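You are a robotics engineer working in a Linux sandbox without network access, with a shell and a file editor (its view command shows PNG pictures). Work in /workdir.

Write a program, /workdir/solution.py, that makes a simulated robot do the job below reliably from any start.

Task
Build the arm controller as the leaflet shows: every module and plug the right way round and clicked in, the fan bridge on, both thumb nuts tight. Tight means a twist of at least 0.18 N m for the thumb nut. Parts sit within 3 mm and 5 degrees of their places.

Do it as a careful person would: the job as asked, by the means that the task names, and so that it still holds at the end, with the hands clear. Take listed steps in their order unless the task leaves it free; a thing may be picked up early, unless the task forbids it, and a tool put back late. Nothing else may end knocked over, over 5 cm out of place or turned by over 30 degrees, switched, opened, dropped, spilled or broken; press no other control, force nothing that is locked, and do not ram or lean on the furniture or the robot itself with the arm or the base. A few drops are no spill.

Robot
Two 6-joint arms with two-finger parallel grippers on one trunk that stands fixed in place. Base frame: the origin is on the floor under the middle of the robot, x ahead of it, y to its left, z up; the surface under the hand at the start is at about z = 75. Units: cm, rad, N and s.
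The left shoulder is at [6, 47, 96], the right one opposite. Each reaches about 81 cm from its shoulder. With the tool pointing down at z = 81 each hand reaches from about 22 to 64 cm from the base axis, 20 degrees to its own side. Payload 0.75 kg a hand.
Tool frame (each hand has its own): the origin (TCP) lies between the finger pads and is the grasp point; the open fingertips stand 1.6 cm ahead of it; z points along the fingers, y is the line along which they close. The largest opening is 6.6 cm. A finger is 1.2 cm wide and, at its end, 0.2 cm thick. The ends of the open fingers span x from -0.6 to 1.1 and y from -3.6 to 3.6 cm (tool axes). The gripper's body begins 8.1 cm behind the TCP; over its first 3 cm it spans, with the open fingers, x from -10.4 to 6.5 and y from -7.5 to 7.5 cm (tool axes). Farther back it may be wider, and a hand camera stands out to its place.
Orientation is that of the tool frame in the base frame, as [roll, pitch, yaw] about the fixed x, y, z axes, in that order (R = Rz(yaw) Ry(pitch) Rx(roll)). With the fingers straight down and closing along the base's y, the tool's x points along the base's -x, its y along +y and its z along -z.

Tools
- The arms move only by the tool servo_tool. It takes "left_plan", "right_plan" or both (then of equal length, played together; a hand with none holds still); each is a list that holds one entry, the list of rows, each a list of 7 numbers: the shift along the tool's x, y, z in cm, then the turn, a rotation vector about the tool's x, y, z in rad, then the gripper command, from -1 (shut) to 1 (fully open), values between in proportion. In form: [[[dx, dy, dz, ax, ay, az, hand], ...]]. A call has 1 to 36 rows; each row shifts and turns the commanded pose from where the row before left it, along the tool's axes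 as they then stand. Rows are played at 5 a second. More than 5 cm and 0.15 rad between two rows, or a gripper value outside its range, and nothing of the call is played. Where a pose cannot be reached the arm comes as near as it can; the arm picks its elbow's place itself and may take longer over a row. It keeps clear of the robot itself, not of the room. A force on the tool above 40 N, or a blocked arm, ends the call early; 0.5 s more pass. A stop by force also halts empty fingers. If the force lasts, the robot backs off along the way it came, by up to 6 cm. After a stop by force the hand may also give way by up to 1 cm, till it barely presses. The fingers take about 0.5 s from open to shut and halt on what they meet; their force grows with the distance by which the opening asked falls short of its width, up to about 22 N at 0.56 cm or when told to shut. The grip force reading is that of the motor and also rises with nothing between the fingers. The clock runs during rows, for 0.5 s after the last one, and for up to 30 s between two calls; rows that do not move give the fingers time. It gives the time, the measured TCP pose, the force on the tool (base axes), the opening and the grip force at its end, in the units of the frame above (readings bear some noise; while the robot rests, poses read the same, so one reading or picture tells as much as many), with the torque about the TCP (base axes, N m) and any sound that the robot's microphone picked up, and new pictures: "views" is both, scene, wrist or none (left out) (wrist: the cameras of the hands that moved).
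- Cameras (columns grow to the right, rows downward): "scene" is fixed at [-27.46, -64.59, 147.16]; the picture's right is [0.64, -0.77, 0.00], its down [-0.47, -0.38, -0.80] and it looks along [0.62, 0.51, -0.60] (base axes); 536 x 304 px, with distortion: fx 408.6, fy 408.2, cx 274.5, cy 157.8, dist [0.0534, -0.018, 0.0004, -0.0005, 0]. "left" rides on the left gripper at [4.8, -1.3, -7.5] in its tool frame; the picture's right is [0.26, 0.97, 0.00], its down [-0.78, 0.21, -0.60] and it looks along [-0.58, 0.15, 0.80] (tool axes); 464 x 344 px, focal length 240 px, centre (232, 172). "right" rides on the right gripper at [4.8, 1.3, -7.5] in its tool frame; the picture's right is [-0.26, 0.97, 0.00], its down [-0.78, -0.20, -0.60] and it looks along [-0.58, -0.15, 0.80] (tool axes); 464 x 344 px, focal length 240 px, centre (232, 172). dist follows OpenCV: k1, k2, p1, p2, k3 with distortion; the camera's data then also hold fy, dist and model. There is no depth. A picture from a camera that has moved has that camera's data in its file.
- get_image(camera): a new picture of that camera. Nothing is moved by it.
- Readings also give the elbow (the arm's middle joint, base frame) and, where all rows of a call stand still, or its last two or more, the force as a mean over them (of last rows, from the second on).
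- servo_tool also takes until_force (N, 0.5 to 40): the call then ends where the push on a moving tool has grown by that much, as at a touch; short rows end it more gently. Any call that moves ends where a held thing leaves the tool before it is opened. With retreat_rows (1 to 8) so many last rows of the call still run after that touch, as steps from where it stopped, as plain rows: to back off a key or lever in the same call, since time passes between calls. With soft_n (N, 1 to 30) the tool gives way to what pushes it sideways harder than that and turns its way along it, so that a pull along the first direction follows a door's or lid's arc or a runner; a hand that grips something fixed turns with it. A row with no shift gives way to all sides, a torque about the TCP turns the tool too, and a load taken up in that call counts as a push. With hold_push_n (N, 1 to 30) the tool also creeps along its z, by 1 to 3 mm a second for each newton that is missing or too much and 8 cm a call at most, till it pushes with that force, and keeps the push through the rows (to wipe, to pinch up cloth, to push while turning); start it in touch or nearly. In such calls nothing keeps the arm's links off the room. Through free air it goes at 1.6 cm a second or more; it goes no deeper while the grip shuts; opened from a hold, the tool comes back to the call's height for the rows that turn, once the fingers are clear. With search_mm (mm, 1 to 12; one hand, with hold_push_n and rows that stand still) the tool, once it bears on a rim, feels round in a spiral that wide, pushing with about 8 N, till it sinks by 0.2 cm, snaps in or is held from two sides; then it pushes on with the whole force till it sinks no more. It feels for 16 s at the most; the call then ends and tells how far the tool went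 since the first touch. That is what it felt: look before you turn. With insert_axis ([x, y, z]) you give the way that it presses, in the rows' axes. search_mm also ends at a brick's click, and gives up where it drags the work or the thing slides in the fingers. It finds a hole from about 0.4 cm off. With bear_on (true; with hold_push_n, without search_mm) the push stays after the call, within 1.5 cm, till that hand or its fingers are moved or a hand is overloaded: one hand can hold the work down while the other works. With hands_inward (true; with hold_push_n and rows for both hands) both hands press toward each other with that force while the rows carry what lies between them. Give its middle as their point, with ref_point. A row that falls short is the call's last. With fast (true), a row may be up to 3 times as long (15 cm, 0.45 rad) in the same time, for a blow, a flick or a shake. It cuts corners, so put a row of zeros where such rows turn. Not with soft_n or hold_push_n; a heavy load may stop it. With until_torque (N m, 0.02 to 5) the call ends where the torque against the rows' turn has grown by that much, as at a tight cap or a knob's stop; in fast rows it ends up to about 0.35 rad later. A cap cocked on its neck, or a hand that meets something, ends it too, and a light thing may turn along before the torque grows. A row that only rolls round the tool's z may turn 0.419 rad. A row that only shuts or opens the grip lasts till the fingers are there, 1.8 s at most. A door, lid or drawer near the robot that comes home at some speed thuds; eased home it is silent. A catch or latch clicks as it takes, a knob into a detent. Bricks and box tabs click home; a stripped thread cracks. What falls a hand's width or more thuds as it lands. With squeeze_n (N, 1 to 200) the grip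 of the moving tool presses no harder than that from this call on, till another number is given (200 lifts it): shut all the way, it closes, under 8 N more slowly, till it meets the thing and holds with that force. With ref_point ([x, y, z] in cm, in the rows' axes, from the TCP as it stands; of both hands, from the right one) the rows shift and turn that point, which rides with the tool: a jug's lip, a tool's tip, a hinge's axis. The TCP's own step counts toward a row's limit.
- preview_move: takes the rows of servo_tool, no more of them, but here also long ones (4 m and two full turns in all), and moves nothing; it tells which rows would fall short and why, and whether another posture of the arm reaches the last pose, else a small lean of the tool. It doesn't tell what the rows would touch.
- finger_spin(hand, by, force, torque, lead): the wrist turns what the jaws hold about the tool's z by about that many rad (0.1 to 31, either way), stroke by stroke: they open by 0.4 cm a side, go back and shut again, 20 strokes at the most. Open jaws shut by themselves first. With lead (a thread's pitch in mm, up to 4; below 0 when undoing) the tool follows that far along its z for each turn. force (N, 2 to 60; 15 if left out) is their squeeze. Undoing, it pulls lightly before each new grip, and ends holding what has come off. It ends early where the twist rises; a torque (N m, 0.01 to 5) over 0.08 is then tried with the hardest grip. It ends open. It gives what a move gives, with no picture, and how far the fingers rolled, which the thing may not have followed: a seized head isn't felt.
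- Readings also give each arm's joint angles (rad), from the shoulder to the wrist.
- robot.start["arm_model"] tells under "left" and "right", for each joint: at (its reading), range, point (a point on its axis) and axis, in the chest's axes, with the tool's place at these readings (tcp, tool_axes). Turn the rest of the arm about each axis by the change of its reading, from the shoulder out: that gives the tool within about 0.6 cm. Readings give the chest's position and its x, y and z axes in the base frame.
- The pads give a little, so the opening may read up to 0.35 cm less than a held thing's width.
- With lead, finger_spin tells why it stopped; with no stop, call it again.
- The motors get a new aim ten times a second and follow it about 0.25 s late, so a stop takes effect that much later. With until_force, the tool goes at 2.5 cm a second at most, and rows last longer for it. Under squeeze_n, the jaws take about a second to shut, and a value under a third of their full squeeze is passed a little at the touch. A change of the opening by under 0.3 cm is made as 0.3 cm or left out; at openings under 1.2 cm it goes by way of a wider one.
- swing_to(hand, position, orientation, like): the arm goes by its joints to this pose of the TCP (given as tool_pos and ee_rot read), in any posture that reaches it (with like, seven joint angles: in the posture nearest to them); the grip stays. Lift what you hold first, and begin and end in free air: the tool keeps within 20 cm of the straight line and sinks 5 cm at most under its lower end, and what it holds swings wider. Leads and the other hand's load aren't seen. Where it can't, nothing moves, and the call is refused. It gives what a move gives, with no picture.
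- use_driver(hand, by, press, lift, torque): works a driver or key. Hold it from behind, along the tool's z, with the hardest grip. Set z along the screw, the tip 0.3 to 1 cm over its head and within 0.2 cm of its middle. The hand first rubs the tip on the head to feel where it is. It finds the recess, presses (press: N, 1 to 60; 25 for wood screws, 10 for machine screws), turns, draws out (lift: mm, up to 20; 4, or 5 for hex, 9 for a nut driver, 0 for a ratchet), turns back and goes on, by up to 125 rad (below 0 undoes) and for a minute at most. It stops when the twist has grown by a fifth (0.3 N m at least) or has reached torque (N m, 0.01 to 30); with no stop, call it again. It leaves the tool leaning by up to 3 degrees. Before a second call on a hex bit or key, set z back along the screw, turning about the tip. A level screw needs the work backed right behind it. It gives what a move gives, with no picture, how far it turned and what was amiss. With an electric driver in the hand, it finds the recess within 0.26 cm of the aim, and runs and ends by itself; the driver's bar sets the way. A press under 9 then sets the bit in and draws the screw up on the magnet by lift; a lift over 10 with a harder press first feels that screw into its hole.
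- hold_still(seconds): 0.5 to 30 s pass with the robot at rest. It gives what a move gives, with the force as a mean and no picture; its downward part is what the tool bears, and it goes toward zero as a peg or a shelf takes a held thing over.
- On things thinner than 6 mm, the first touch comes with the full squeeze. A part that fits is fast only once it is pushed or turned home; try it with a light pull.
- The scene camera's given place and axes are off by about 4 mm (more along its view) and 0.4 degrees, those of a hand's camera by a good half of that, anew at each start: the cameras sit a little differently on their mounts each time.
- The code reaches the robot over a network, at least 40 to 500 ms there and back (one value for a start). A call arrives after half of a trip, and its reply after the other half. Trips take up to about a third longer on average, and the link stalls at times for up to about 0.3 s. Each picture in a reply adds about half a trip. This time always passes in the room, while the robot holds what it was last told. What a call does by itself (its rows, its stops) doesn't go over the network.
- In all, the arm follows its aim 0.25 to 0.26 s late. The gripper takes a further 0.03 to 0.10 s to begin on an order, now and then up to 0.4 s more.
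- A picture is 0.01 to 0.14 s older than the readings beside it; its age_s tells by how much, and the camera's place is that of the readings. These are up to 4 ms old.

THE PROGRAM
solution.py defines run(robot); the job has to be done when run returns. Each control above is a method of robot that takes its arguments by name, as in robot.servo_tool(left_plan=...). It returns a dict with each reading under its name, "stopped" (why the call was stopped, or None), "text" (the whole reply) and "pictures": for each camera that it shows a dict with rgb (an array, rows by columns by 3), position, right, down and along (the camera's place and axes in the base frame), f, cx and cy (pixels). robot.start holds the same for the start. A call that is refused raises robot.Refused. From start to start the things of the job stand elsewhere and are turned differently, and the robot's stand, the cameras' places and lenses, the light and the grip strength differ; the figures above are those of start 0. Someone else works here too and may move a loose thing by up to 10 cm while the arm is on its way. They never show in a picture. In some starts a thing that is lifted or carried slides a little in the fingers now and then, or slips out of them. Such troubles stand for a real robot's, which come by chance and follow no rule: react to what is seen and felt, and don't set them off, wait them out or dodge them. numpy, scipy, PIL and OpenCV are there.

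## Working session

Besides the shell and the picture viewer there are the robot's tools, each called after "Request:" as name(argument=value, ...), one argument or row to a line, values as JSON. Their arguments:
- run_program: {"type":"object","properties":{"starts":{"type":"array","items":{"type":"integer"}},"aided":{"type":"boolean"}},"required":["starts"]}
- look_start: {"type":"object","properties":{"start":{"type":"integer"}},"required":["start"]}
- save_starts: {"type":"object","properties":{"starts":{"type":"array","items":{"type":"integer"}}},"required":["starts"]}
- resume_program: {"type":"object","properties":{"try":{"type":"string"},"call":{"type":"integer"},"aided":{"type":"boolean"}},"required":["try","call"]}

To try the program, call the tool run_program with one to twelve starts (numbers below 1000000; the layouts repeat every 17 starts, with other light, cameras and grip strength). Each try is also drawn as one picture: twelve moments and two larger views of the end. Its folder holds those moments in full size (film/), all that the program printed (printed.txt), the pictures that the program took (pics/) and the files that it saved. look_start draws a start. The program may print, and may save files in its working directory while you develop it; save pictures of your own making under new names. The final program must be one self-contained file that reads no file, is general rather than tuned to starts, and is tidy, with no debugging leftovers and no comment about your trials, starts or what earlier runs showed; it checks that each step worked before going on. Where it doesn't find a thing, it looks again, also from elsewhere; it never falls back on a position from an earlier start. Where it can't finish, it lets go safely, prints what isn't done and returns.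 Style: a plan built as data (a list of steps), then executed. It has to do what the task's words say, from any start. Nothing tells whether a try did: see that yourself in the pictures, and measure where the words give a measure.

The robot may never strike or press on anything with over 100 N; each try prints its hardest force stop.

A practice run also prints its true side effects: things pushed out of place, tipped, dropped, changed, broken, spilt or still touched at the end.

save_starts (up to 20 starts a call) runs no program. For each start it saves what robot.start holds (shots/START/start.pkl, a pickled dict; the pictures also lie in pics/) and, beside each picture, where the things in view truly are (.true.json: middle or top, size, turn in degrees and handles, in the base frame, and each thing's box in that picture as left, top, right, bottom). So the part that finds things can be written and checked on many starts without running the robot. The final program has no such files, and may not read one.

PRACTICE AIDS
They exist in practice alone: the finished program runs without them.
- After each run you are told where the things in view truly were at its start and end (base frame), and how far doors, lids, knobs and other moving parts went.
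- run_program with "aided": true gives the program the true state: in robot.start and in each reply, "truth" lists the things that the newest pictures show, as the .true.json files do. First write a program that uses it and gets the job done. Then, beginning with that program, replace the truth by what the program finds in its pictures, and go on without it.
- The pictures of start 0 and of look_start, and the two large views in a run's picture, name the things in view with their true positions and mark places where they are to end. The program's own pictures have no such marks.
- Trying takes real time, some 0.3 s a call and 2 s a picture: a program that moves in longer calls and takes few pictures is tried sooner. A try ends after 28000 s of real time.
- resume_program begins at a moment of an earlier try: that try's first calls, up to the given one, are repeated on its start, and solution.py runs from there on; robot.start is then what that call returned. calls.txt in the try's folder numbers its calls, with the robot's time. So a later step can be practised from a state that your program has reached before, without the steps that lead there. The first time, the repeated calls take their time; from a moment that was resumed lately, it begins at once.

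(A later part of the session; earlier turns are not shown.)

```bash
cd /workdir && cat src/c_models.py src/d_vision.py
```

```text
# ---------------------------------------------------------------- the kit
# Each thing's origin is the middle of its underside; its axes are the board's once it is in place:
# x from the drivers toward the processor, y toward the BASE socket.

BLACK, DARK, STEEL = (22, 22, 25), (48, 48, 52), (175, 175, 178)
TRAY_BLUE, BOARD_GREEN = (90, 145, 178), (42, 100, 68)
PCB_TOP, SOCKET_TOP, POST_TOP, STUD_TOP = 1.72, 2.14, 4.66, 6.0
PCB_SIZE, TRAY_SIZE = np.array([11.04, 17.36]), np.array([20.9, 49.9])
TABLE, TRAY_FLOOR = 75.0, 0.4

SOCKETS = {                                       # middle and size of the opening
    'processor': (2.625, 3.62, 2.14, 4.97),
    'regulator': (2.63, -2.21, 1.96, 3.15),
    'relay': (3.64, -6.61, 1.35, 1.72),
    'BASE': (-2.50, 5.435, 1.94, 1.555),
    'LIFT': (-2.50, 1.715, 1.94, 1.555),
    'GRIP': (-2.50, -2.00, 1.94, 1.555),
    'inner terminal': (-0.80, -5.62, 1.14, 2.05),
    'outer terminal': (-4.30, -6.21, 1.14, 2.05),
}
STUDS = {'first stud': (0.83, 7.835), 'second stud': (0.83, -7.835)}


def board_shape():
    solids = [box((85, 85, 95), 0, 0, 12, 18.4, 0.2, 1.12, 0.15), box(BOARD_GREEN, 0, 0, *PCB_SIZE, PCB_TOP - 0.16, PCB_TOP)]
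    solids += [cylinder(STEEL, x, y, 0.24, PCB_TOP, PCB_TOP + 0.005, 12) for x in (-5.09, 5.09) for y in (-8.12, 8.12)]
    for socket in SOCKETS.values():
        solids += walls(DARK, *socket, 0.135, PCB_TOP, SOCKET_TOP)
    for i, (x, y) in enumerate(STUDS.values()):
        solids += [cylinder((45, 70 + i, 20), x, y, 0.57, PCB_TOP, POST_TOP, 6, np.pi / 6),
                   cylinder((150, 125 + i, 35), x, y, 0.57, POST_TOP, POST_TOP + 0.005, 6, np.pi / 6),
                   cylinder((150, 150 + i, 150), x, y, 0.27, POST_TOP, STUD_TOP, 12)]
    lettering = [(4.8, 3.75, 7.3), (-4.45, 5.6, 2.3), (-4.45, 1.8, 2.3), (-4.45, -1.95, 2.3)]
    return Shape(solids + [box(None, x, y, 0.6, length, PCB_TOP, PCB_TOP + 0.003) for x, y, length in lettering])


def tray_shape():
    inner = TRAY_SIZE - 0.64
    return Shape([box(TRAY_BLUE, 0, 0, *inner, TRAY_FLOOR - 0.01, TRAY_FLOOR), box((165, 162, 165), 0, 0, 70, 100, -0.01, 0)]
                 + walls((80, 135, 170), 0, 0, *inner, 0.32, 0, 0.98))


def processor_shape():
    return Shape([box(DARK, 0, 0, 1.9, 4.7, 0, 0.8), box((90, 45, 125), 0, 0, 2.42, 5.19, 0.8, 0.94),
                  box(STEEL, 0, -0.19, 1.98, 2.38, 0.94, 1.88), box((176, 176, 178), 0, -2.085, 0.86, 0.73, 0.94, 1.28),
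                  box(DARK, 0.3, 1.8, 0.76, 0.76, 0.94, 1.13), box((180, 175, 170), -0.7, 1.9, 0.35, 0.49, 0.94, 1.2)])


def regulator_shape():
    return Shape([box(DARK, 0, 0, 1.7, 2.9, 0, 0.8), box((35, 55, 130), 0, 0, 2.23, 3.4, 0.8, 0.92),
                  box((65, 65, 70), 0, 0.7, 1.29, 1.31, 0.92, 1.82, 0.12)]
                 + [cylinder(STEEL, x, -0.895, 0.4, 0.92, 1.9) for x in (-0.495, 0.495)])


def relay_shape():
    return Shape([box(DARK, 0, 0, 1.08, 1.45, 0, 0.75), box((225, 135, 40), 0, 0, 1.57, 1.965, 0.75, 2.35)])


def driver_shape(colour):
    fin, bed = tuple(0.95 * np.array(colour)), tuple(0.5 * np.array(colour))
    return Shape([box(DARK, 0, 0, 1.65, 1.35, 0, 0.8), box(colour, 0, 0, 2.2, 1.81, 0.8, 0.94),
                  box(bed, 0.305, 0, 1.385, 1.38, 0.94, 1.23), box(DARK, -0.73, 0.4, 0.29, 0.375, 0.94, 1.13),
                  cylinder(STEEL, -0.75, -0.4, 0.21, 0.94, 1.15, 12)]
                 + [box(fin, 0.305, 0.313 * i, 1.385, 0.128, 1.23, 2.2) for i in range(-2, 3)])


def plug_shape():
    poles = (-0.75, -0.25, 0.25, 0.75)
    return Shape([box((35, 120, 65), 0, 0, 0.9, 1.75, 0, 0.76), box((60, 165, 95), 0, 0, 1.36, 2.16, 0.76, 2.2)]
                 + [cylinder(STEEL, 0.21, y, 0.185, 2.2, 2.205, 12) for y in poles]
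                 + [box(BLACK, -0.68, y, 0.02, 0.295, 1.09, 1.51) for y in poles])


def bridge_shape():
    return Shape([box((30, 135, 215), 0, 0, 4.4, 18.0, 0, 0.36), box(DARK, 0, 0, 3.97, 3.94, 0.36, 1.56, 0.2),
                  cylinder((30, 30, 36), 0, 0, 1.865, 1.56, 1.562, 24), cylinder((70, 70, 76), 0, 0, 0.71, 1.56, 1.564)]
                 + [cylinder((35, 75, 110), 0, y, 0.37, 0.36, 0.365) for y in (-7.84, 7.84)])


def nut_shape():
    return Shape([cylinder((110, 100, 30), 0, 0, 0.75, 0, 0.42), cylinder((175, 150, 45), 0, 0, 1.3, 0.42, 1.36, 32),
                  cylinder(BLACK, 0, 0, 0.335, 1.36, 1.365), cylinder(BLACK, 0, 0, 0.335, -0.005, 0)])


# A grip is the fingertips' place on the part, the heading of the line across the jaws and the part's width there.
# Symmetry tells how often a part looks the same in a full turn; 0 is round.
Kind = namedtuple('Kind', 'name count symmetry shape grips')
DRIVER_GRIPS = [((0.3, 0, 1.2), 0, 1.4)]
KIT = [
    Kind('processor', 1, 1, processor_shape(), [((0, -0.19, 1.15), 90, 2.0)]),
    Kind('regulator', 1, 1, regulator_shape(), [((0, 0.55, 1.15), 90, 1.4)]),
    Kind('relay', 1, 2, relay_shape(), [((0, 0, 1.2), 0, 2.0), ((0, 0, 1.2), 90, 1.6)]),
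    Kind('red driver', 1, 1, driver_shape((160, 35, 35)), DRIVER_GRIPS),
    Kind('yellow driver', 1, 1, driver_shape((185, 150, 35)), DRIVER_GRIPS),
    Kind('white driver', 1, 1, driver_shape((175, 175, 180)), DRIVER_GRIPS),
    Kind('terminal plug', 2, 1, plug_shape(), [((0, 0, 1.2), 0, 2.2), ((0, 0, 1.2), 90, 1.4)]),
    Kind('fan bridge', 1, 2, bridge_shape(), [((0, 0, 0.7), 0, 4.0), ((0, 0, 0.7), 90, 4.0)]),
    Kind('thumb nut', 2, 0, nut_shape(), [((0, 0, 0.45), angle, 2.6) for angle in (0, 45, 90, 135)]),
]


def postures(kind):
    """For each face that a part can lie on, the upright one first, its poses at enough headings."""
    faces = [turn(), turn(x=np.pi), turn(y=np.pi / 2), turn(x=np.pi / 2), turn(y=-np.pi / 2), turn(x=-np.pi / 2)]
    steps = 4 * int(np.ceil(1.75 * kind.shape.radius))
    for i, face in enumerate(faces[:(3, 6, 4)[kind.symmetry]]):
        count = steps if i > 1 else steps // kind.symmetry if kind.symmetry else 1
        if np.ptp(apply(face, kind.shape.points)[:, 2]) < 4:
            yield [kind.shape.resting(turn(z=2 * np.pi * step / steps) @ face) for step in range(count)]


def finger_shape(side):
    """A finger and its carrier in the tool's axes, with the jaws shut."""
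    def section(z, x0, x1, y0, y1):
        return np.array([(x1, y1, z), (x0, y1, z), (x0, y0, z), (x1, y0, z)])

    carrier = np.array([(1.9, -3.8), (2.45, -4.2), (2.75, -4.8), (2.7, -5.4), (2.2, -6.0), (2.1, -8.1), (-1.5, -8.1), (-1.5, -3.8)])
    solids = [(section(-6.0, -2.8, 2.32, 0.7, 3.55), section(1.5, -0.13, 0.82, 0, 0.3)),
              (np.insert(carrier, 1, 3.6, 1), np.insert(carrier, 1, 0.6, 1))]
    return Shape([(None, (a * [1, side, 1])[::side], (b * [1, side, 1])[::side]) for a, b in solids])


BARE_FLOOR = Shape([box(TRAY_BLUE, 0, 0, 100, 100, -0.01, 0)])
FINGERS = {side: finger_shape(side) for side in (-1, 1)}
FINGERTIP = np.array([0.35, 0.0, 1.5])
FINGER_EDGES = np.array([[(0.58, 0, 1.496), (0.06, 0, 1.506)],
                         [(-0.258, 0.035, 1.148), (-1.576, 0.392, -2.549)],
                         [(0.865, 0.407, 1.253), (1.362, 1.468, -1.2)]])


# ---------------------------------------------------------------- vision: draw the models, compare, correct

SOFTNESS, COARSE = 0.65, 1.2                      # blur in pixels: of a lens, and for coarse searches
Body = namedtuple('Body', 'shape pose')
Fit = namedtuple('Fit', 'motion doubt agreement')


def blur(image, sigma):
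    return cv2.GaussianBlur(image, (0, 0), sigma, borderType=cv2.BORDER_REPLICATE)


def grow(mask, radius):
    return cv2.dilate(mask.astype(np.uint8), np.ones((2 * radius + 1,) * 2, np.uint8)) > 0


def sample(image, pixels):
    pixels = np.ascontiguousarray(pixels[:, None], np.float32)
    return cv2.remap(image, pixels, None, cv2.INTER_CUBIC, borderMode=cv2.BORDER_REPLICATE)[:, 0]


def edge_band(image, sigma):
    return blur(image, sigma) - blur(image, 2 * sigma + 1.5)


def contrast(image):
    root = np.sqrt(image + 8)
    return blur(root, COARSE) - blur(root, 4 * COARSE)


class View:
    """A picture of a hand camera with the pose that the camera is believed to have had."""

    def __init__(self, picture, pose):
        self.image = picture['rgb'].astype(np.float32)
        self.focal, self.centre = picture['f'], np.array([picture['cx'], picture['cy']]) - 0.5
        self.size = np.array(self.image.shape[1::-1])
        self.pose, self.contrast = pose, contrast(self.image)

    def project(self, points):
        local = apply(inverse(self.pose), points)
        return self.focal * local[..., :2] / np.maximum(local[..., 2:], 0.5) + self.centre

    def flow(self, origin, motion, points):
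        """How the pixels of points, given in the axes of origin, change with the six parts of a motion there."""
        here, *near = (self.project(apply(origin @ from_vector(motion + step), points)) for step in 1e-4 * np.eye(7, 6, -1))
        return (np.stack(near, -1) - here[..., None]) * 1e4

    def rays(self, pixels):
        flat = (np.asarray(pixels, float) - self.centre) / self.focal
        return np.concatenate([flat, np.ones_like(flat[..., :1])], -1) @ self.pose[:3, :3].T

    def on_plane(self, pixels, height):
        rays = self.rays(pixels)
        return self.pose[:3, 3] + rays * (height - self.pose[2, 3]) / np.minimum(rays[..., 2:], -1e-3)

    def window(self, bodies, margin):
        """The part of the picture round these bodies, as (low corner, high corner); None if out of sight."""
        pixels = np.vstack([self.project(apply(body.pose, body.shape.points)) for body in bodies])
        low = np.maximum(pixels.min(0) - margin, 0).astype(int)
        high = np.minimum(pixels.max(0) + margin, self.size).astype(int)
        return (low, high) if (high - low).min() > margin + 4 else None

    def crop(self, window):
        (u0, v0), (u1, v1) = window
        return self.image[v0:v1, u0:u1]


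class Drawing:
    """The bodies as a view would show them in a window, finer than its pixels."""

    def __init__(self, view, bodies, window, fine=2):
        low, high = window
        self.window, self.fine = window, fine
        self.width, self.height = high - low
        xs, ys = (((np.arange(n * fine) + 0.5) / fine - 0.5 + low[i] - view.centre[i]).astype(np.float32)
                  / np.float32(view.focal) for i, n in enumerate(high - low))
        near = np.zeros((len(ys), len(xs)), np.float32)
        label = np.zeros(near.shape, np.int16)
        shades, self.owners = [np.zeros((1, 3))], [None]
        to_camera = inverse(view.pose)
        for body in bodies:
            if self._draw(body.shape, to_camera @ body.pose, len(self.owners), xs, ys, near, label):
                shades.append(body.shape.shades(body.pose))
                self.owners += [body] * len(shades[-1])
        self.shades = np.vstack(shades).astype(np.float32)
        count = self.width * self.height
        cells = label.reshape(self.height, fine, self.width, fine).transpose(0, 2, 1, 3).reshape(count, -1)
        self.cover = sparse.csr_matrix((np.full(cells.size, fine ** -2, np.float32), cells.ravel(),
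                                        np.arange(count + 1) * fine ** 2), shape=(count, len(self.shades)))
        self.known = (cells.min(1) > 0).reshape(self.height, self.width)
        self.label, self.near = label[fine // 2::fine, fine // 2::fine], near[fine // 2::fine, fine // 2::fine]

    @staticmethod
    def _draw(shape, pose, first, xs, ys, near, label):
        points = apply(pose, shape.points)
        flat = points[:, :2] / np.maximum(points[:, 2:], 1e-3)
        columns, rows = np.searchsorted(xs, flat[:, 0]), np.searchsorted(ys, flat[:, 1])
        if columns.min() == columns.max() or rows.min() == rows.max():
            return False
        normals = shape.normals @ pose[:3, :3].T
        offsets = (normals * points[shape.anchors]).sum(1)
        for face in np.flatnonzero(offsets < -1e-3):
            ring = shape.faces[face]
            c0, c1, r0, r1 = columns[ring].min(), columns[ring].max(), rows[ring].min(), rows[ring].max()
            if c0 == c1 or r0 == r1:
                continue
            x, y = xs[c0:c1], ys[r0:r1, None]
            p, q = points[ring].T, points[np.roll(ring, 1)].T
            a, b, c = p[1] * q[2] - p[2] * q[1], p[2] * q[0] - p[0] * q[2], p[0] * q[1] - p[1] * q[0]
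            limits = (-(b * y + c) / np.where(a == 0, 1e-12, a)).astype(np.float32)
            inside = ((x >= limits[:, a >= 0].max(1, keepdims=True, initial=-9))
                      & (x <= limits[:, a < 0].min(1, keepdims=True, initial=9)))
            slope = (normals[face] / offsets[face]).astype(np.float32)
            nearness = slope[0] * x + (slope[1] * y + slope[2])
            inside &= nearness > near[r0:r1, c0:c1]
            np.copyto(near[r0:r1, c0:c1], nearness, where=inside)
            label[r0:r1, c0:c1][inside] = first + shape.shade_of[face] if shape.shade_of[face] >= 0 else 0
        return True

    def mask(self, bodies):
        return np.array([any(owner is body for body in bodies) for owner in self.owners])[self.label]

    def paint(self, shades):
        return (self.cover @ shades).reshape(self.height, self.width, 3)

    def best_shades(self, image, softness, stiffness):
        """The shades that best explain the image, held near the usual ones by stiffness."""
        usable = (~grow(~self.known, 2)).astype(np.float32)[..., None]
        areas = (self.cover.T @ usable.ravel())[:, None]
        gain = ((image * usable).sum((0, 1)) + 1) / ((self.paint(self.shades) * usable).sum((0, 1)) + 1)
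        usual = self.shades * np.clip(gain, 0.5, 1.8).astype(np.float32)
        shades = usual.copy()
        for _ in range(8):
            rest = blur((image - blur(self.paint(shades), softness)) * usable, softness)
            shades += 1.4 * (self.cover.T @ rest.reshape(-1, 3) + stiffness * (usual - shades)) / (areas + stiffness)
        return shades


def align(view, others, movers, origin, doubt, total, scales):
    """Move the movers as one rigid thing, beginning with the motion total, till their drawing lies on the picture.

    The motion is counted along and about the axes of origin; doubt is the covariance expected of those six.
    The fit holds the motion, the covariance that is left and how well the edges agree (0 to 1).
    """
    spread = np.linalg.cholesky(doubt + 1e-12 * np.eye(6))
    for scale in scales:
        motion = origin @ from_vector(total) @ inverse(origin)
        moved = [Body(body.shape, motion @ body.pose) for body in movers]
        window = view.window(moved, int(6 + 4 * scale))
        if window is None:
            return Fit(np.eye(4), doubt, 0.0)
        drawing = Drawing(view, others + moved, window, 2 if scale > 1 or np.prod(window[1] - window[0]) > 30000 else 3)
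        image = view.crop(window)
        model = blur(drawing.paint(drawing.best_shades(image, SOFTNESS, 6.0 * scale ** 3)), SOFTNESS)
        hidden = grow(~drawing.known, 2)
        model[hidden] = image[hidden]
        seen, wanted = edge_band(image, scale), edge_band(model, scale)
        slopes = np.stack([cv2.Scharr(wanted, -1, 1, 0), cv2.Scharr(wanted, -1, 0, 1)], -1) / 32
        strength = blur((slopes ** 2).sum((2, 3)), scale + 0.5)
        kernel = np.ones((2 * int(1.5 + scale) + 1,) * 2, np.uint8)
        own = drawing.mask(moved)
        own_near = cv2.dilate(drawing.near * own, kernel)
        chosen = ((own_near > cv2.dilate(drawing.near * ~own, kernel)) & ~grow(hidden, int(scale))
                  & (strength > (1.5 / scale) ** 2))
        chosen[:2], chosen[-2:], chosen[:, :2], chosen[:, -2:] = False, False, False, False
        rows, columns = np.nonzero(chosen)
        if len(rows) < 40:
            return Fit(np.eye(4), doubt, 0.0)
        stride = len(rows) // 12000 + 1
        rows, columns = rows[::stride], columns[::stride]
        pixels = np.c_[columns, rows] + window[0]
        points = view.pose[:3, 3] + view.rays(pixels) / own_near[rows, columns, None]
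        points = apply(inverse(motion @ origin), points)
        flow = view.flow(origin, total, points) @ spread
        noise = np.sqrt((1.5 / scale) ** 2 + (0.35 * scale) ** 2 * strength[rows, columns])[:, None]
        jacobian = (slopes[rows, columns] @ flow / noise[..., None]).reshape(-1, 6)
        wanted = wanted[rows, columns] / noise
        for _ in range(8):
            found = sample(seen, view.project(apply(origin @ from_vector(total), points)) - window[0]) / noise
            errors = found - wanted
            weights = np.repeat(1 / (1 + (errors ** 2).sum(1) / 3), 3) * stride / (250 * scale)
            covariance = np.linalg.inv(jacobian.T @ (jacobian * weights[:, None]) + np.eye(6))
            total = total - spread @ covariance @ (jacobian.T @ (weights * errors.ravel()) + np.linalg.solve(spread, total))
    found = np.clip(found, -4, 4)
    return Fit(origin @ from_vector(total) @ inverse(origin), spread @ covariance @ spread.T,
               float((found * wanted).sum() / (norm(found) * norm(wanted) + 1e-9)))


def matches(view, others, movers, reach):
    """How well the movers, drawn in their usual colours, match the picture at each shift up to reach pixels."""
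    window = view.window(movers, 6)
    drawing = window and Drawing(view, others + movers, window, 1)
    mask = window and (grow(drawing.mask(movers), 3) & ~grow(~drawing.known, 2)).astype(np.float32)
    if not window or mask.sum() < 60:
        return np.zeros((2 * reach + 1,) * 2)
    known = drawing.known.astype(np.float32)[..., None]
    model = drawing.paint(drawing.shades)
    model = contrast(np.where(known > 0, model, blur(model * known, 3) / (blur(known, 3)[..., None] + 1e-3))) * mask[..., None]
    area = cv2.copyMakeBorder(view.contrast, *[reach] * 4, cv2.BORDER_CONSTANT)
    area = area[window[0][1]:window[1][1] + 2 * reach, window[0][0]:window[1][0] + 2 * reach]
    energy = np.maximum(cv2.matchTemplate((area ** 2).sum(2), mask, cv2.TM_CCORR), 0)
    return cv2.matchTemplate(area, model, cv2.TM_CCORR) / np.sqrt((energy + 0.02 * mask.sum()) * (model ** 2).sum() + 1e-6)


def search(view, others, movers, origin, doubt):
    """The likeliest motion among those that only shift the movers in the picture, and how well they then match."""
    window = view.window(movers, 0)
    if window is None:
        return np.zeros(6), 0.0
    middle = view.on_plane(np.mean(window, 0), apply(movers[0].pose, movers[0].shape.middle)[2])
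    flow = view.flow(origin, np.zeros(6), apply(inverse(origin), middle))
    scatter = flow @ doubt @ flow.T + np.eye(2)
    reach = int(min(3 * np.sqrt(np.linalg.eigvalsh(scatter)[1]), 90))
    shifts = np.mgrid[-reach:reach + 1, -reach:reach + 1][::-1].reshape(2, -1)
    scores = matches(view, others, movers, reach).ravel()
    best = np.argmax(scores - 0.01 * (shifts * np.linalg.solve(scatter, shifts)).sum(0))
    return doubt @ flow.T @ np.linalg.solve(scatter, shifts[:, best]), float(scores[best])


def locate(view, others, movers, origin, doubt, scales=(2.0, 1.2, 0.7, 0.7)):
    return align(view, others, movers, origin, doubt, search(view, others, movers, origin, doubt)[0], scales)


def tint(colours):
    """The mean hue of some colours, as a point whose distance from grey is their saturation."""
    red, green, blue = colours.T
    return (np.stack([red - green, (red + green) / 2 - blue]) / (colours.mean(1) + 10)).mean(1)


def appraise(view, others, body):
    """The share of a body that is in plain sight, and how far its tint is from what glare could make of the usual one."""
    window = view.window([body], 2)
    if window is None:
        return 0.0, 0.0
    drawing = Drawing(view, others + [body], window, 1)
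    own = drawing.mask([body])
    whole = cv2.contourArea(cv2.convexHull(view.project(apply(body.pose, body.shape.points)).astype(np.float32)))
    inner = ~grow(~own, 1)
    if inner.sum() < 10:
        return 0.0, 0.0
    seen, usual = tint(view.crop(window)[inner]), tint(drawing.paint(drawing.shades)[inner])
    return own.sum() / whole, norm(seen - usual * np.clip(seen @ usual / (usual @ usual + 1e-6), 0.35, 1.3))


def odd_spots(view, bodies):
    """The pixels round which the picture differs most from the drawing, the oddest first."""
    drawing = Drawing(view, bodies, (np.zeros(2, int), view.size), 1)
    model = blur(drawing.paint(drawing.best_shades(view.image, SOFTNESS, 50.0)), SOFTNESS)
    clear = ~grow(~drawing.known, 3)
    gap = (np.sqrt(view.image + 8) - np.sqrt(np.maximum(model, 0) + 8)) * clear[..., None]
    gap -= 0.6 * gap.mean(2, keepdims=True)
    oddness = blur(np.linalg.norm(blur(gap, 1.0), axis=2), 4.0) * clear
    rows, columns = np.nonzero((oddness >= cv2.dilate(oddness, np.ones((15, 15), np.uint8))) & (oddness > 1.5))
    return np.c_[columns, rows][np.argsort(-oddness[rows, columns])]


def camera_offset(views):
    """How far a camera lies from its given place on the hand, by the fingers' outlines in (view, opening) pairs."""
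    offset = np.zeros(3)
    greys = [blur(view.image.mean(2), 0.7) for view, _ in views]
    for reach in (22, 16, 10, 6, 3, 2):
        steps = np.arange(-reach, reach + 0.1, 0.25)
        slopes, gaps = [], []
        for (view, opening), grey in zip(views, greys):
            for side in (-1, 1):
                edges = (FINGER_EDGES + (0, opening / 2, 0)) * (1, side, 1) - offset
                inside = view.project(edges.mean((0, 1)))
                for edge, count in zip(edges, (5, 24, 24)):
                    points = np.linspace(*edge, count)
                    pixels = view.project(points)
                    normal = (pixels[-1] - pixels[0])[::-1] * (-1, 1)
                    normal *= np.sign(normal @ (pixels[0] - inside)) / norm(normal)
                    line = (pixels[:, None] + steps[:, None] * normal).reshape(-1, 2)
                    rise = 4 * np.gradient(sample(grey, line).reshape(count, -1), axis=1)
                    rise *= sample(grey, line - 2 * normal).reshape(count, -1) < 75
                    clear = rise.max(1) > 10
                    gaps.append(steps[rise.argmax(1)][clear])
                    slopes.append(np.stack([(view.project(points - 0.01 * axis) - pixels) @ normal / 0.01
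                                            for axis in np.eye(3)], 1)[clear])
        slopes, gaps, change = np.vstack(slopes), np.concatenate(gaps), np.zeros(3)
        for _ in range(10):
            weighted = slopes.T / np.sqrt(1 + ((gaps - slopes @ change) / 0.5) ** 2)
            change = np.linalg.solve(weighted @ slopes + 4 * np.eye(3), weighted @ gaps - 4 * offset)
        offset += change
    return offset
```

```bash
cd /workdir && cat src/e_kin.py src/f_arm.py
```

```text
# ---------------------------------------------------------------- arm geometry

SHOULDER = {'left': np.array([6.0, 47.0, 96.0]), 'right': np.array([6.0, -47.0, 96.0])}
UPPER_ARM, FOREARM, HAND, ELBOW_SET = np.hypot(30.0, 6.0), 30.0, 19.97, np.arctan2(6.0, 30.0)
LOWEST_ANGLES = np.array([-2.9, -1.7, 0.5, -1.5, 0.3, -2.9])
HIGHEST_ANGLES = np.array([2.9, 1.19, 2.8, 1.5, 2.1, 2.9])
PARKING_ANGLES = {'left': (-0.35, 0.1, 1.3, 0, 1.6, 0), 'right': (0.35, 0.1, 1.3, 0, 1.6, 0)}
JOINT_STIFFNESS = np.array([43.0, 265.0, 227.0, 10.0, 37.0, 10.0])         # N m per rad
POINTING_DOWN = turn(y=np.pi)


def about_y(angle):
    c, s = np.cos(angle), np.sin(angle)
    return np.array([[c, 0, s], [0, 1, 0], [-s, 0, c]])


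def about_z(angle):
    c, s = np.cos(angle), np.sin(angle)
    return np.array([[c, -s, 0], [s, c, 0], [0, 0, 1]])


def tool_pose(hand, q):
    upper, fore = q[1] + ELBOW_SET, q[1] + q[2]
    wrist = [UPPER_ARM * np.sin(upper) + FOREARM * np.sin(fore), 0, UPPER_ARM * np.cos(upper) + FOREARM * np.cos(fore)]
    axes = about_z(q[0]) @ about_y(fore) @ about_z(q[3]) @ about_y(q[4]) @ about_z(q[5])
    return frame(SHOULDER[hand] + about_z(q[0]) @ wrist + HAND * axes[:, 2], axes)


def joint_angles(hand, pose):
    """The six angles for a tool pose; beyond its reach, the arm is stretched toward it."""
    x, y, z = pose[:3, 3] - HAND * pose[:3, 2] - SHOULDER[hand]
    cosine = (x * x + y * y + z * z - UPPER_ARM ** 2 - FOREARM ** 2) / (2 * UPPER_ARM * FOREARM)
    bend, waist = np.arccos(np.clip(cosine, -1, 1)), np.arctan2(y, x)
    upper = np.arctan2(np.hypot(x, y), z) - np.arctan2(FOREARM * np.sin(bend), UPPER_ARM + FOREARM * np.cos(bend))
    m = (about_z(waist) @ about_y(upper + bend)).T @ pose[:3, :3]
    return np.array([waist, upper - ELBOW_SET, bend + ELBOW_SET, np.arctan2(m[1, 2], m[0, 2]),
                     np.arccos(np.clip(m[2, 2], -1, 1)), np.arctan2(m[2, 1], -m[2, 0])])


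def path(hand, start, goal, stride, straight=True):
    """Poses from start to goal, close enough for rows of servo_tool; the tool turns as the joints lead it."""
    q0, q1 = joint_angles(hand, start), joint_angles(hand, goal)
    count = 1
    while True:
        poses = [tool_pose(hand, q) for q in np.linspace(q0, q1, count + 1)]
        if straight:
            poses = [frame(point, pose[:3, :3]) for point, pose in zip(np.linspace(start[:3, 3], goal[:3, 3], count + 1), poses)]
        rows = rows_along(poses)
        excess = max(np.linalg.norm(rows[:, :3], axis=1).max() / stride, np.linalg.norm(rows[:, 3:], axis=1).max() / 0.14)
        if excess <= 1:
            return poses
        count = int(count * excess) + 1


def rows_along(poses):
    return np.array([to_vector(inverse(a) @ b) for a, b in zip(poses, poses[1:])])


# ---------------------------------------------------------------- arms that learn where they truly are

FULL_OPENING = 6.6
TOUCH = 7.0                                       # N; the joints' friction alone reads less
FAULT_DOUBT = spreads(*[0.025] * 6, 0.01, 0.01, 0.15, 0.15, 0.5, *[0.08] * 3, *[0.005] * 3)
PLAY = spreads(0.07, 0.07, 0.05, 0.004, 0.004, 0.003)


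class Setback(Exception):
    """Something did not go as planned; the step is taken up again from what can be seen."""


class Calibration:
    """A Kalman filter over the faults of both arms and the board's x, y and heading.

    An arm's faults are its joints' offsets, the sag of two joints, its stand's place and its camera's seat.
    """

    FAULTS = {'left': slice(3, 20), 'right': slice(20, 37)}

    def __init__(self):
        self.state = np.zeros(37)
        self.doubt = block_diag(spreads(4, 4, 0.2), FAULT_DOUBT, FAULT_DOUBT)

    @property
    def pose(self):
        return self.board_pose(self.state)

    def place_board(self, position, yaw):
        self.state[:3] = *position[:2], yaw
        self.doubt[:3], self.doubt[:, :3] = 0, 0
        self.doubt[:3, :3] = spreads(3, 3, 0.15)

    def board_pose(self, state):
        return shift(state[0], state[1], TABLE + TRAY_FLOOR) @ turn(z=state[2])

    def true_pose(self, hand, read, state):
        faults, q = state[self.FAULTS[hand]], joint_angles(hand, read)
        lever = norm((read[:3, 3] - SHOULDER[hand])[:2]) / 50 - 1
        q += faults[:6] + (0, faults[6] * lever, faults[7] * np.cos(q[1] + q[2]), 0, 0, 0)
        return shift(*faults[8:11]) @ tool_pose(hand, q) @ from_vector(faults[11:])

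    def on_board(self, arm, state):
        return inverse(self.board_pose(state)) @ self.true_pose(arm.name, arm.read, state)

    def expected_error(self, arm):
        """Covariance of the tool's pose on the board, in the tool's axes, and how that pose depends on the state."""
        back = inverse(self.on_board(arm, self.state))
        slopes = np.stack([to_vector(back @ self.on_board(arm, self.state + 1e-5 * step)) * 1e5
                           for step in np.eye(len(self.state))], 1)
        return slopes @ self.doubt @ slopes.T + PLAY, slopes

    def learn(self, arm, seen, doubt_left):
        """Take in that a picture shows the tool at this pose on the board."""
        expected, slopes = self.expected_error(arm)
        gain = self.doubt @ slopes.T @ np.linalg.inv(expected)
        self.state = self.state + gain @ to_vector(inverse(self.on_board(arm, self.state)) @ seen)
        self.doubt = self.doubt + gain @ (doubt_left - expected) @ gain.T
        self.doubt[3:, 3:] += 2e-4 * block_diag(FAULT_DOUBT, FAULT_DOUBT)
        arm.slack = inverse(self.on_board(arm, self.state)) @ seen

    def board_was_touched(self):
        self.doubt[:3, :3] += spreads(0.2, 0.2, 0.015)


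class Arm:
    def __init__(self, robot, name, calibration):
        self.robot, self.name, self.calibration = robot, name, calibration
        self.slack, self.load, self.clicked, self.parked = np.eye(4), None, False, False
        self.pops = []                            # where the fingertips were when a latch let go
        self.note(robot.start)
        self.opening, self.aim = self.width, self.read
        picture = robot.start['pictures'][name]
        axes = Rotation.from_matrix(np.stack([picture['right'], picture['down'], picture['along']], 1)).as_matrix()
        self.mount = inverse(self.read) @ frame(picture['position'], axes)
        self.mount = shift(*camera_offset([(View(picture, self.mount), self.width)])) @ self.mount

    def note(self, reply):
        self.read = frame(reply[f'{self.name}_tool_pos'], Rotation.from_euler('xyz', reply[f'{self.name}_ee_rot']).as_matrix())
        self.width = reply[f'{self.name}_width']
        self.force = np.array(reply.get(f'{self.name}_mean force', reply[f'{self.name}_ft_force']))
        self.twist = reply[f'{self.name}_ft_torque'][2]
        for line in reply['text'].splitlines():
            if line.startswith('heard'):
                self.clicked |= 'snap' in line or 'click' in line
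                self.pops += [apply(self.pose, FINGERTIP)] * line.count('pop')

    @property
    def pose(self):
        return self.calibration.true_pose(self.name, self.read, self.calibration.state) @ self.slack

    @property
    def angles(self):
        return joint_angles(self.name, self.read)

    def reading_at(self, goal, rounds=4):
        read = goal
        for _ in range(rounds):
            read = read @ inverse(self.calibration.true_pose(self.name, read, self.calibration.state) @ self.slack) @ goal
        return read

    def angles_at(self, goal):
        """The joints' angles for a true pose; None if it is out of reach."""
        q = joint_angles(self.name, goal) - self.calibration.state[Calibration.FAULTS[self.name]][:6]
        return q if (LOWEST_ANGLES < q).all() and (q < HIGHEST_ANGLES).all() else None

    def within_reach(self, pose):
        inward = unit((SHOULDER[self.name] - pose[:3, 3]) * (1, 1, 0))
        return next((near for near in (shift(*inward * way) @ pose for way in range(20)) if self.angles_at(near) is not None), pose)

    def fingers(self):
        return [Body(FINGERS[side], self.pose @ shift(y=side * self.width / 2)) for side in (-1, 1)]

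    def vantage(self, target, distance, roll=0.0):
        """How far the tool must lean, and its pose, for the camera to show target clear of the fingers."""
        sight = self.mount[:3, 3] + distance * self.mount[:3, :3] @ unit((0, -0.3, 1))
        axis = unit(np.cross((0, 0, -1), target - SHOULDER[self.name]))
        for lean in np.arange(0, 0.91, 0.1):
            pose = shift(*target) @ turn(*lean * axis) @ turn(z=roll) @ POINTING_DOWN @ shift(*-sight)
            q = self.angles_at(pose)
            if q is not None and q[2] > 0.8:
                return lean, pose
        return np.inf, None

    def picture(self):
        self.slack = np.eye(4)
        return View(self.robot.get_image(camera=self.name)['pictures'][self.name], self.pose @ self.mount)

    def play(self, rows, **options):
        """Play rows with the jaws as last ordered; returns why they were stopped, if they were."""
        grip = float(np.clip(2 * self.opening / FULL_OPENING - 1, -1, 1))
        for first in range(0, len(rows), 36):
            plan = [[*map(float, row), grip] for row in rows[first:first + 36]]
            reply = self.robot.servo_tool(**{f'{self.name}_plan': [plan]}, **options)
            self.note(reply)
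            if self.load and self.width < 0.4:
                raise Setback(f'the {self.load.name} slipped out of the fingers')
            if reply['stopped']:
                self.aim = self.read
                return reply['stopped']
        return None

    def move(self, *goals, stride=3.0, straight=True):
        """Move through free air by way of these true poses."""
        aims = [self.read] + [self.reading_at(goal) for goal in goals]
        rows = [row for a, b in zip(aims, aims[1:])
                for row in [*rows_along(path(self.name, a, b, stride, straight)), np.zeros(6)]]
        stopped = self.play(rows, **({'until_force': 15.0} if stride < 0.6 else {}))
        self.aim = self.read
        if stopped:
            raise Setback(f'the {self.name} arm was stopped: {stopped}')

    def nudge(self, motion, still=1):
        """Add a small motion, in the tool's axes, to the command, which then may lie beyond what the tool touches."""
        self.aim = self.aim @ motion
        count = int(norm(motion[:3, 3]) / 0.4) + 1
        return self.play([to_vector(motion) / count] * count + [np.zeros(6)] * still)

    def relax(self):
        """Take back all that the command lies beyond the tool."""
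        self.nudge(inverse(self.aim) @ self.read, still=2)

    def lean(self, force):
        """Add this force to the tool's push, by giving each joint the lead that its share of it takes."""
        q = self.angles
        levers = np.array([tool_pose(self.name, q + 1e-4 * step)[:3, 3] - tool_pose(self.name, q)[:3, 3] for step in np.eye(6)]) * 100
        return self.nudge(inverse(tool_pose(self.name, q)) @ tool_pose(self.name, q + levers @ force / JOINT_STIFFNESS), still=2)

    def jaws(self, opening):
        self.opening = min(opening, FULL_OPENING)
        self.play(np.zeros((3, 6)))

    def rise(self, height):
        """Go straight up; the shoulder's friction may take a second go."""
        goal = shift(z=height) @ self.pose
        for _ in range(3):
            if goal[2, 3] - self.pose[2, 3] < 0.3 * min(height, 2.0):
                break
            self.move(shift(z=0.6) @ goal, stride=2.0)

    def withdraw(self, start, height):
        """Rise to a height over the pose start, in small steps that keep the fingertips from straying sideways."""
        for _ in range(16):
            error = apply(start, FINGERTIP) - apply(self.pose, FINGERTIP)
            if error[2] < -height:
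                break
            self.nudge(inverse(self.pose) @ shift(*0.8 * np.clip(error[:2], -0.4, 0.4), 0.33) @ self.pose)
        self.aim = self.read

    def approach(self, goal):
        for _ in range(3):
            self.move(goal, stride=1.0)
            if norm((self.pose - goal)[:3, 3]) < 0.3:
                break

    def press(self, limit):
        """Lean on what the tool touches, giving way sideways, till it clicks or the push reaches limit."""
        for _ in range(int(limit / 2.5)):
            if self.clicked or self.force[2] >= limit:
                break
            self.lean((*np.clip(0.4 * self.force[:2], -2, 2), -4.0))

    def ease(self, goal, points, gate, depth, tolerance=0.055, guided=False):
        """Sink onto goal in small steps, with these points of the tool centred before they pass the height gate.

        Under the gate, a guided load is left to find its own way. It ends at a touch, a click or depth under goal.
        Returns the height that is left over goal.
        """
        targets = apply(goal, points)
        for _ in range(45):
            errors = targets - apply(self.pose, points)
            error, yaw = errors.mean(0), heading(goal @ inverse(self.pose))
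            height, centred = -error[2], np.linalg.norm(errors[:, :2], axis=1).max() < tolerance
            through = height < gate - 0.15
            if self.clicked or self.force[2] > TOUCH or (height < 0.07 - depth and (centred or through)):
                break
            sink = np.clip(height + depth, 0, 0.2) if centred or through else np.clip(height - gate - 0.2, 0, 0.25)
            error, yaw = (error * 0, 0) if through and guided else (0.7 * np.clip(error, -0.4, 0.4), 0.6 * yaw)
            self.nudge(inverse(self.pose) @ frame(self.pose[:3, 3] + (*error[:2], -sink), about_z(yaw) @ self.pose[:3, :3]))
        return float((apply(self.pose, points) - targets)[:, 2].mean())

    def roll(self, angle, point, advance=0.0, **options):
        """Turn about the line along the tool's z through point, and follow that line by advance."""
        count = int(abs(angle) / 0.14) + 1
        stopped = self.play([[0, 0, advance / count, 0, 0, angle / count]] * count, ref_point=[*map(float, point)], **options)
        if not stopped:
            self.aim = self.aim @ shift(*point) @ turn(z=angle) @ shift(*-np.array(point)) @ shift(z=advance)
        return stopped

    def unroll(self, angle):
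        """Roll the open hand quickly till its last joint has this angle."""
        way = angle - self.angles[5]
        count = int(abs(way) / 0.4) + 1
        self.play([[0, 0, 0, 0, 0, way / count]] * count + [np.zeros(6)])
        self.aim = self.read

    def centre(self, goal, point):
        """Bring a point of the tool to where goal has it, in small steps."""
        for _ in range(10):
            error = apply(goal, point) - apply(self.pose, point)
            if norm(error[:2]) < 0.06 and abs(error[2]) < 0.15:
                break
            self.nudge(inverse(self.pose) @ shift(*0.7 * np.clip(error, -0.4, 0.4)) @ self.pose)
        self.aim = self.read

    def wring(self, point, reading):
        """Roll on in small steps; returns whether the twist came up to this reading."""
        for _ in range(12):
            self.roll(0.08, point)
            if abs(self.twist) >= reading:
                return True
        return False
```

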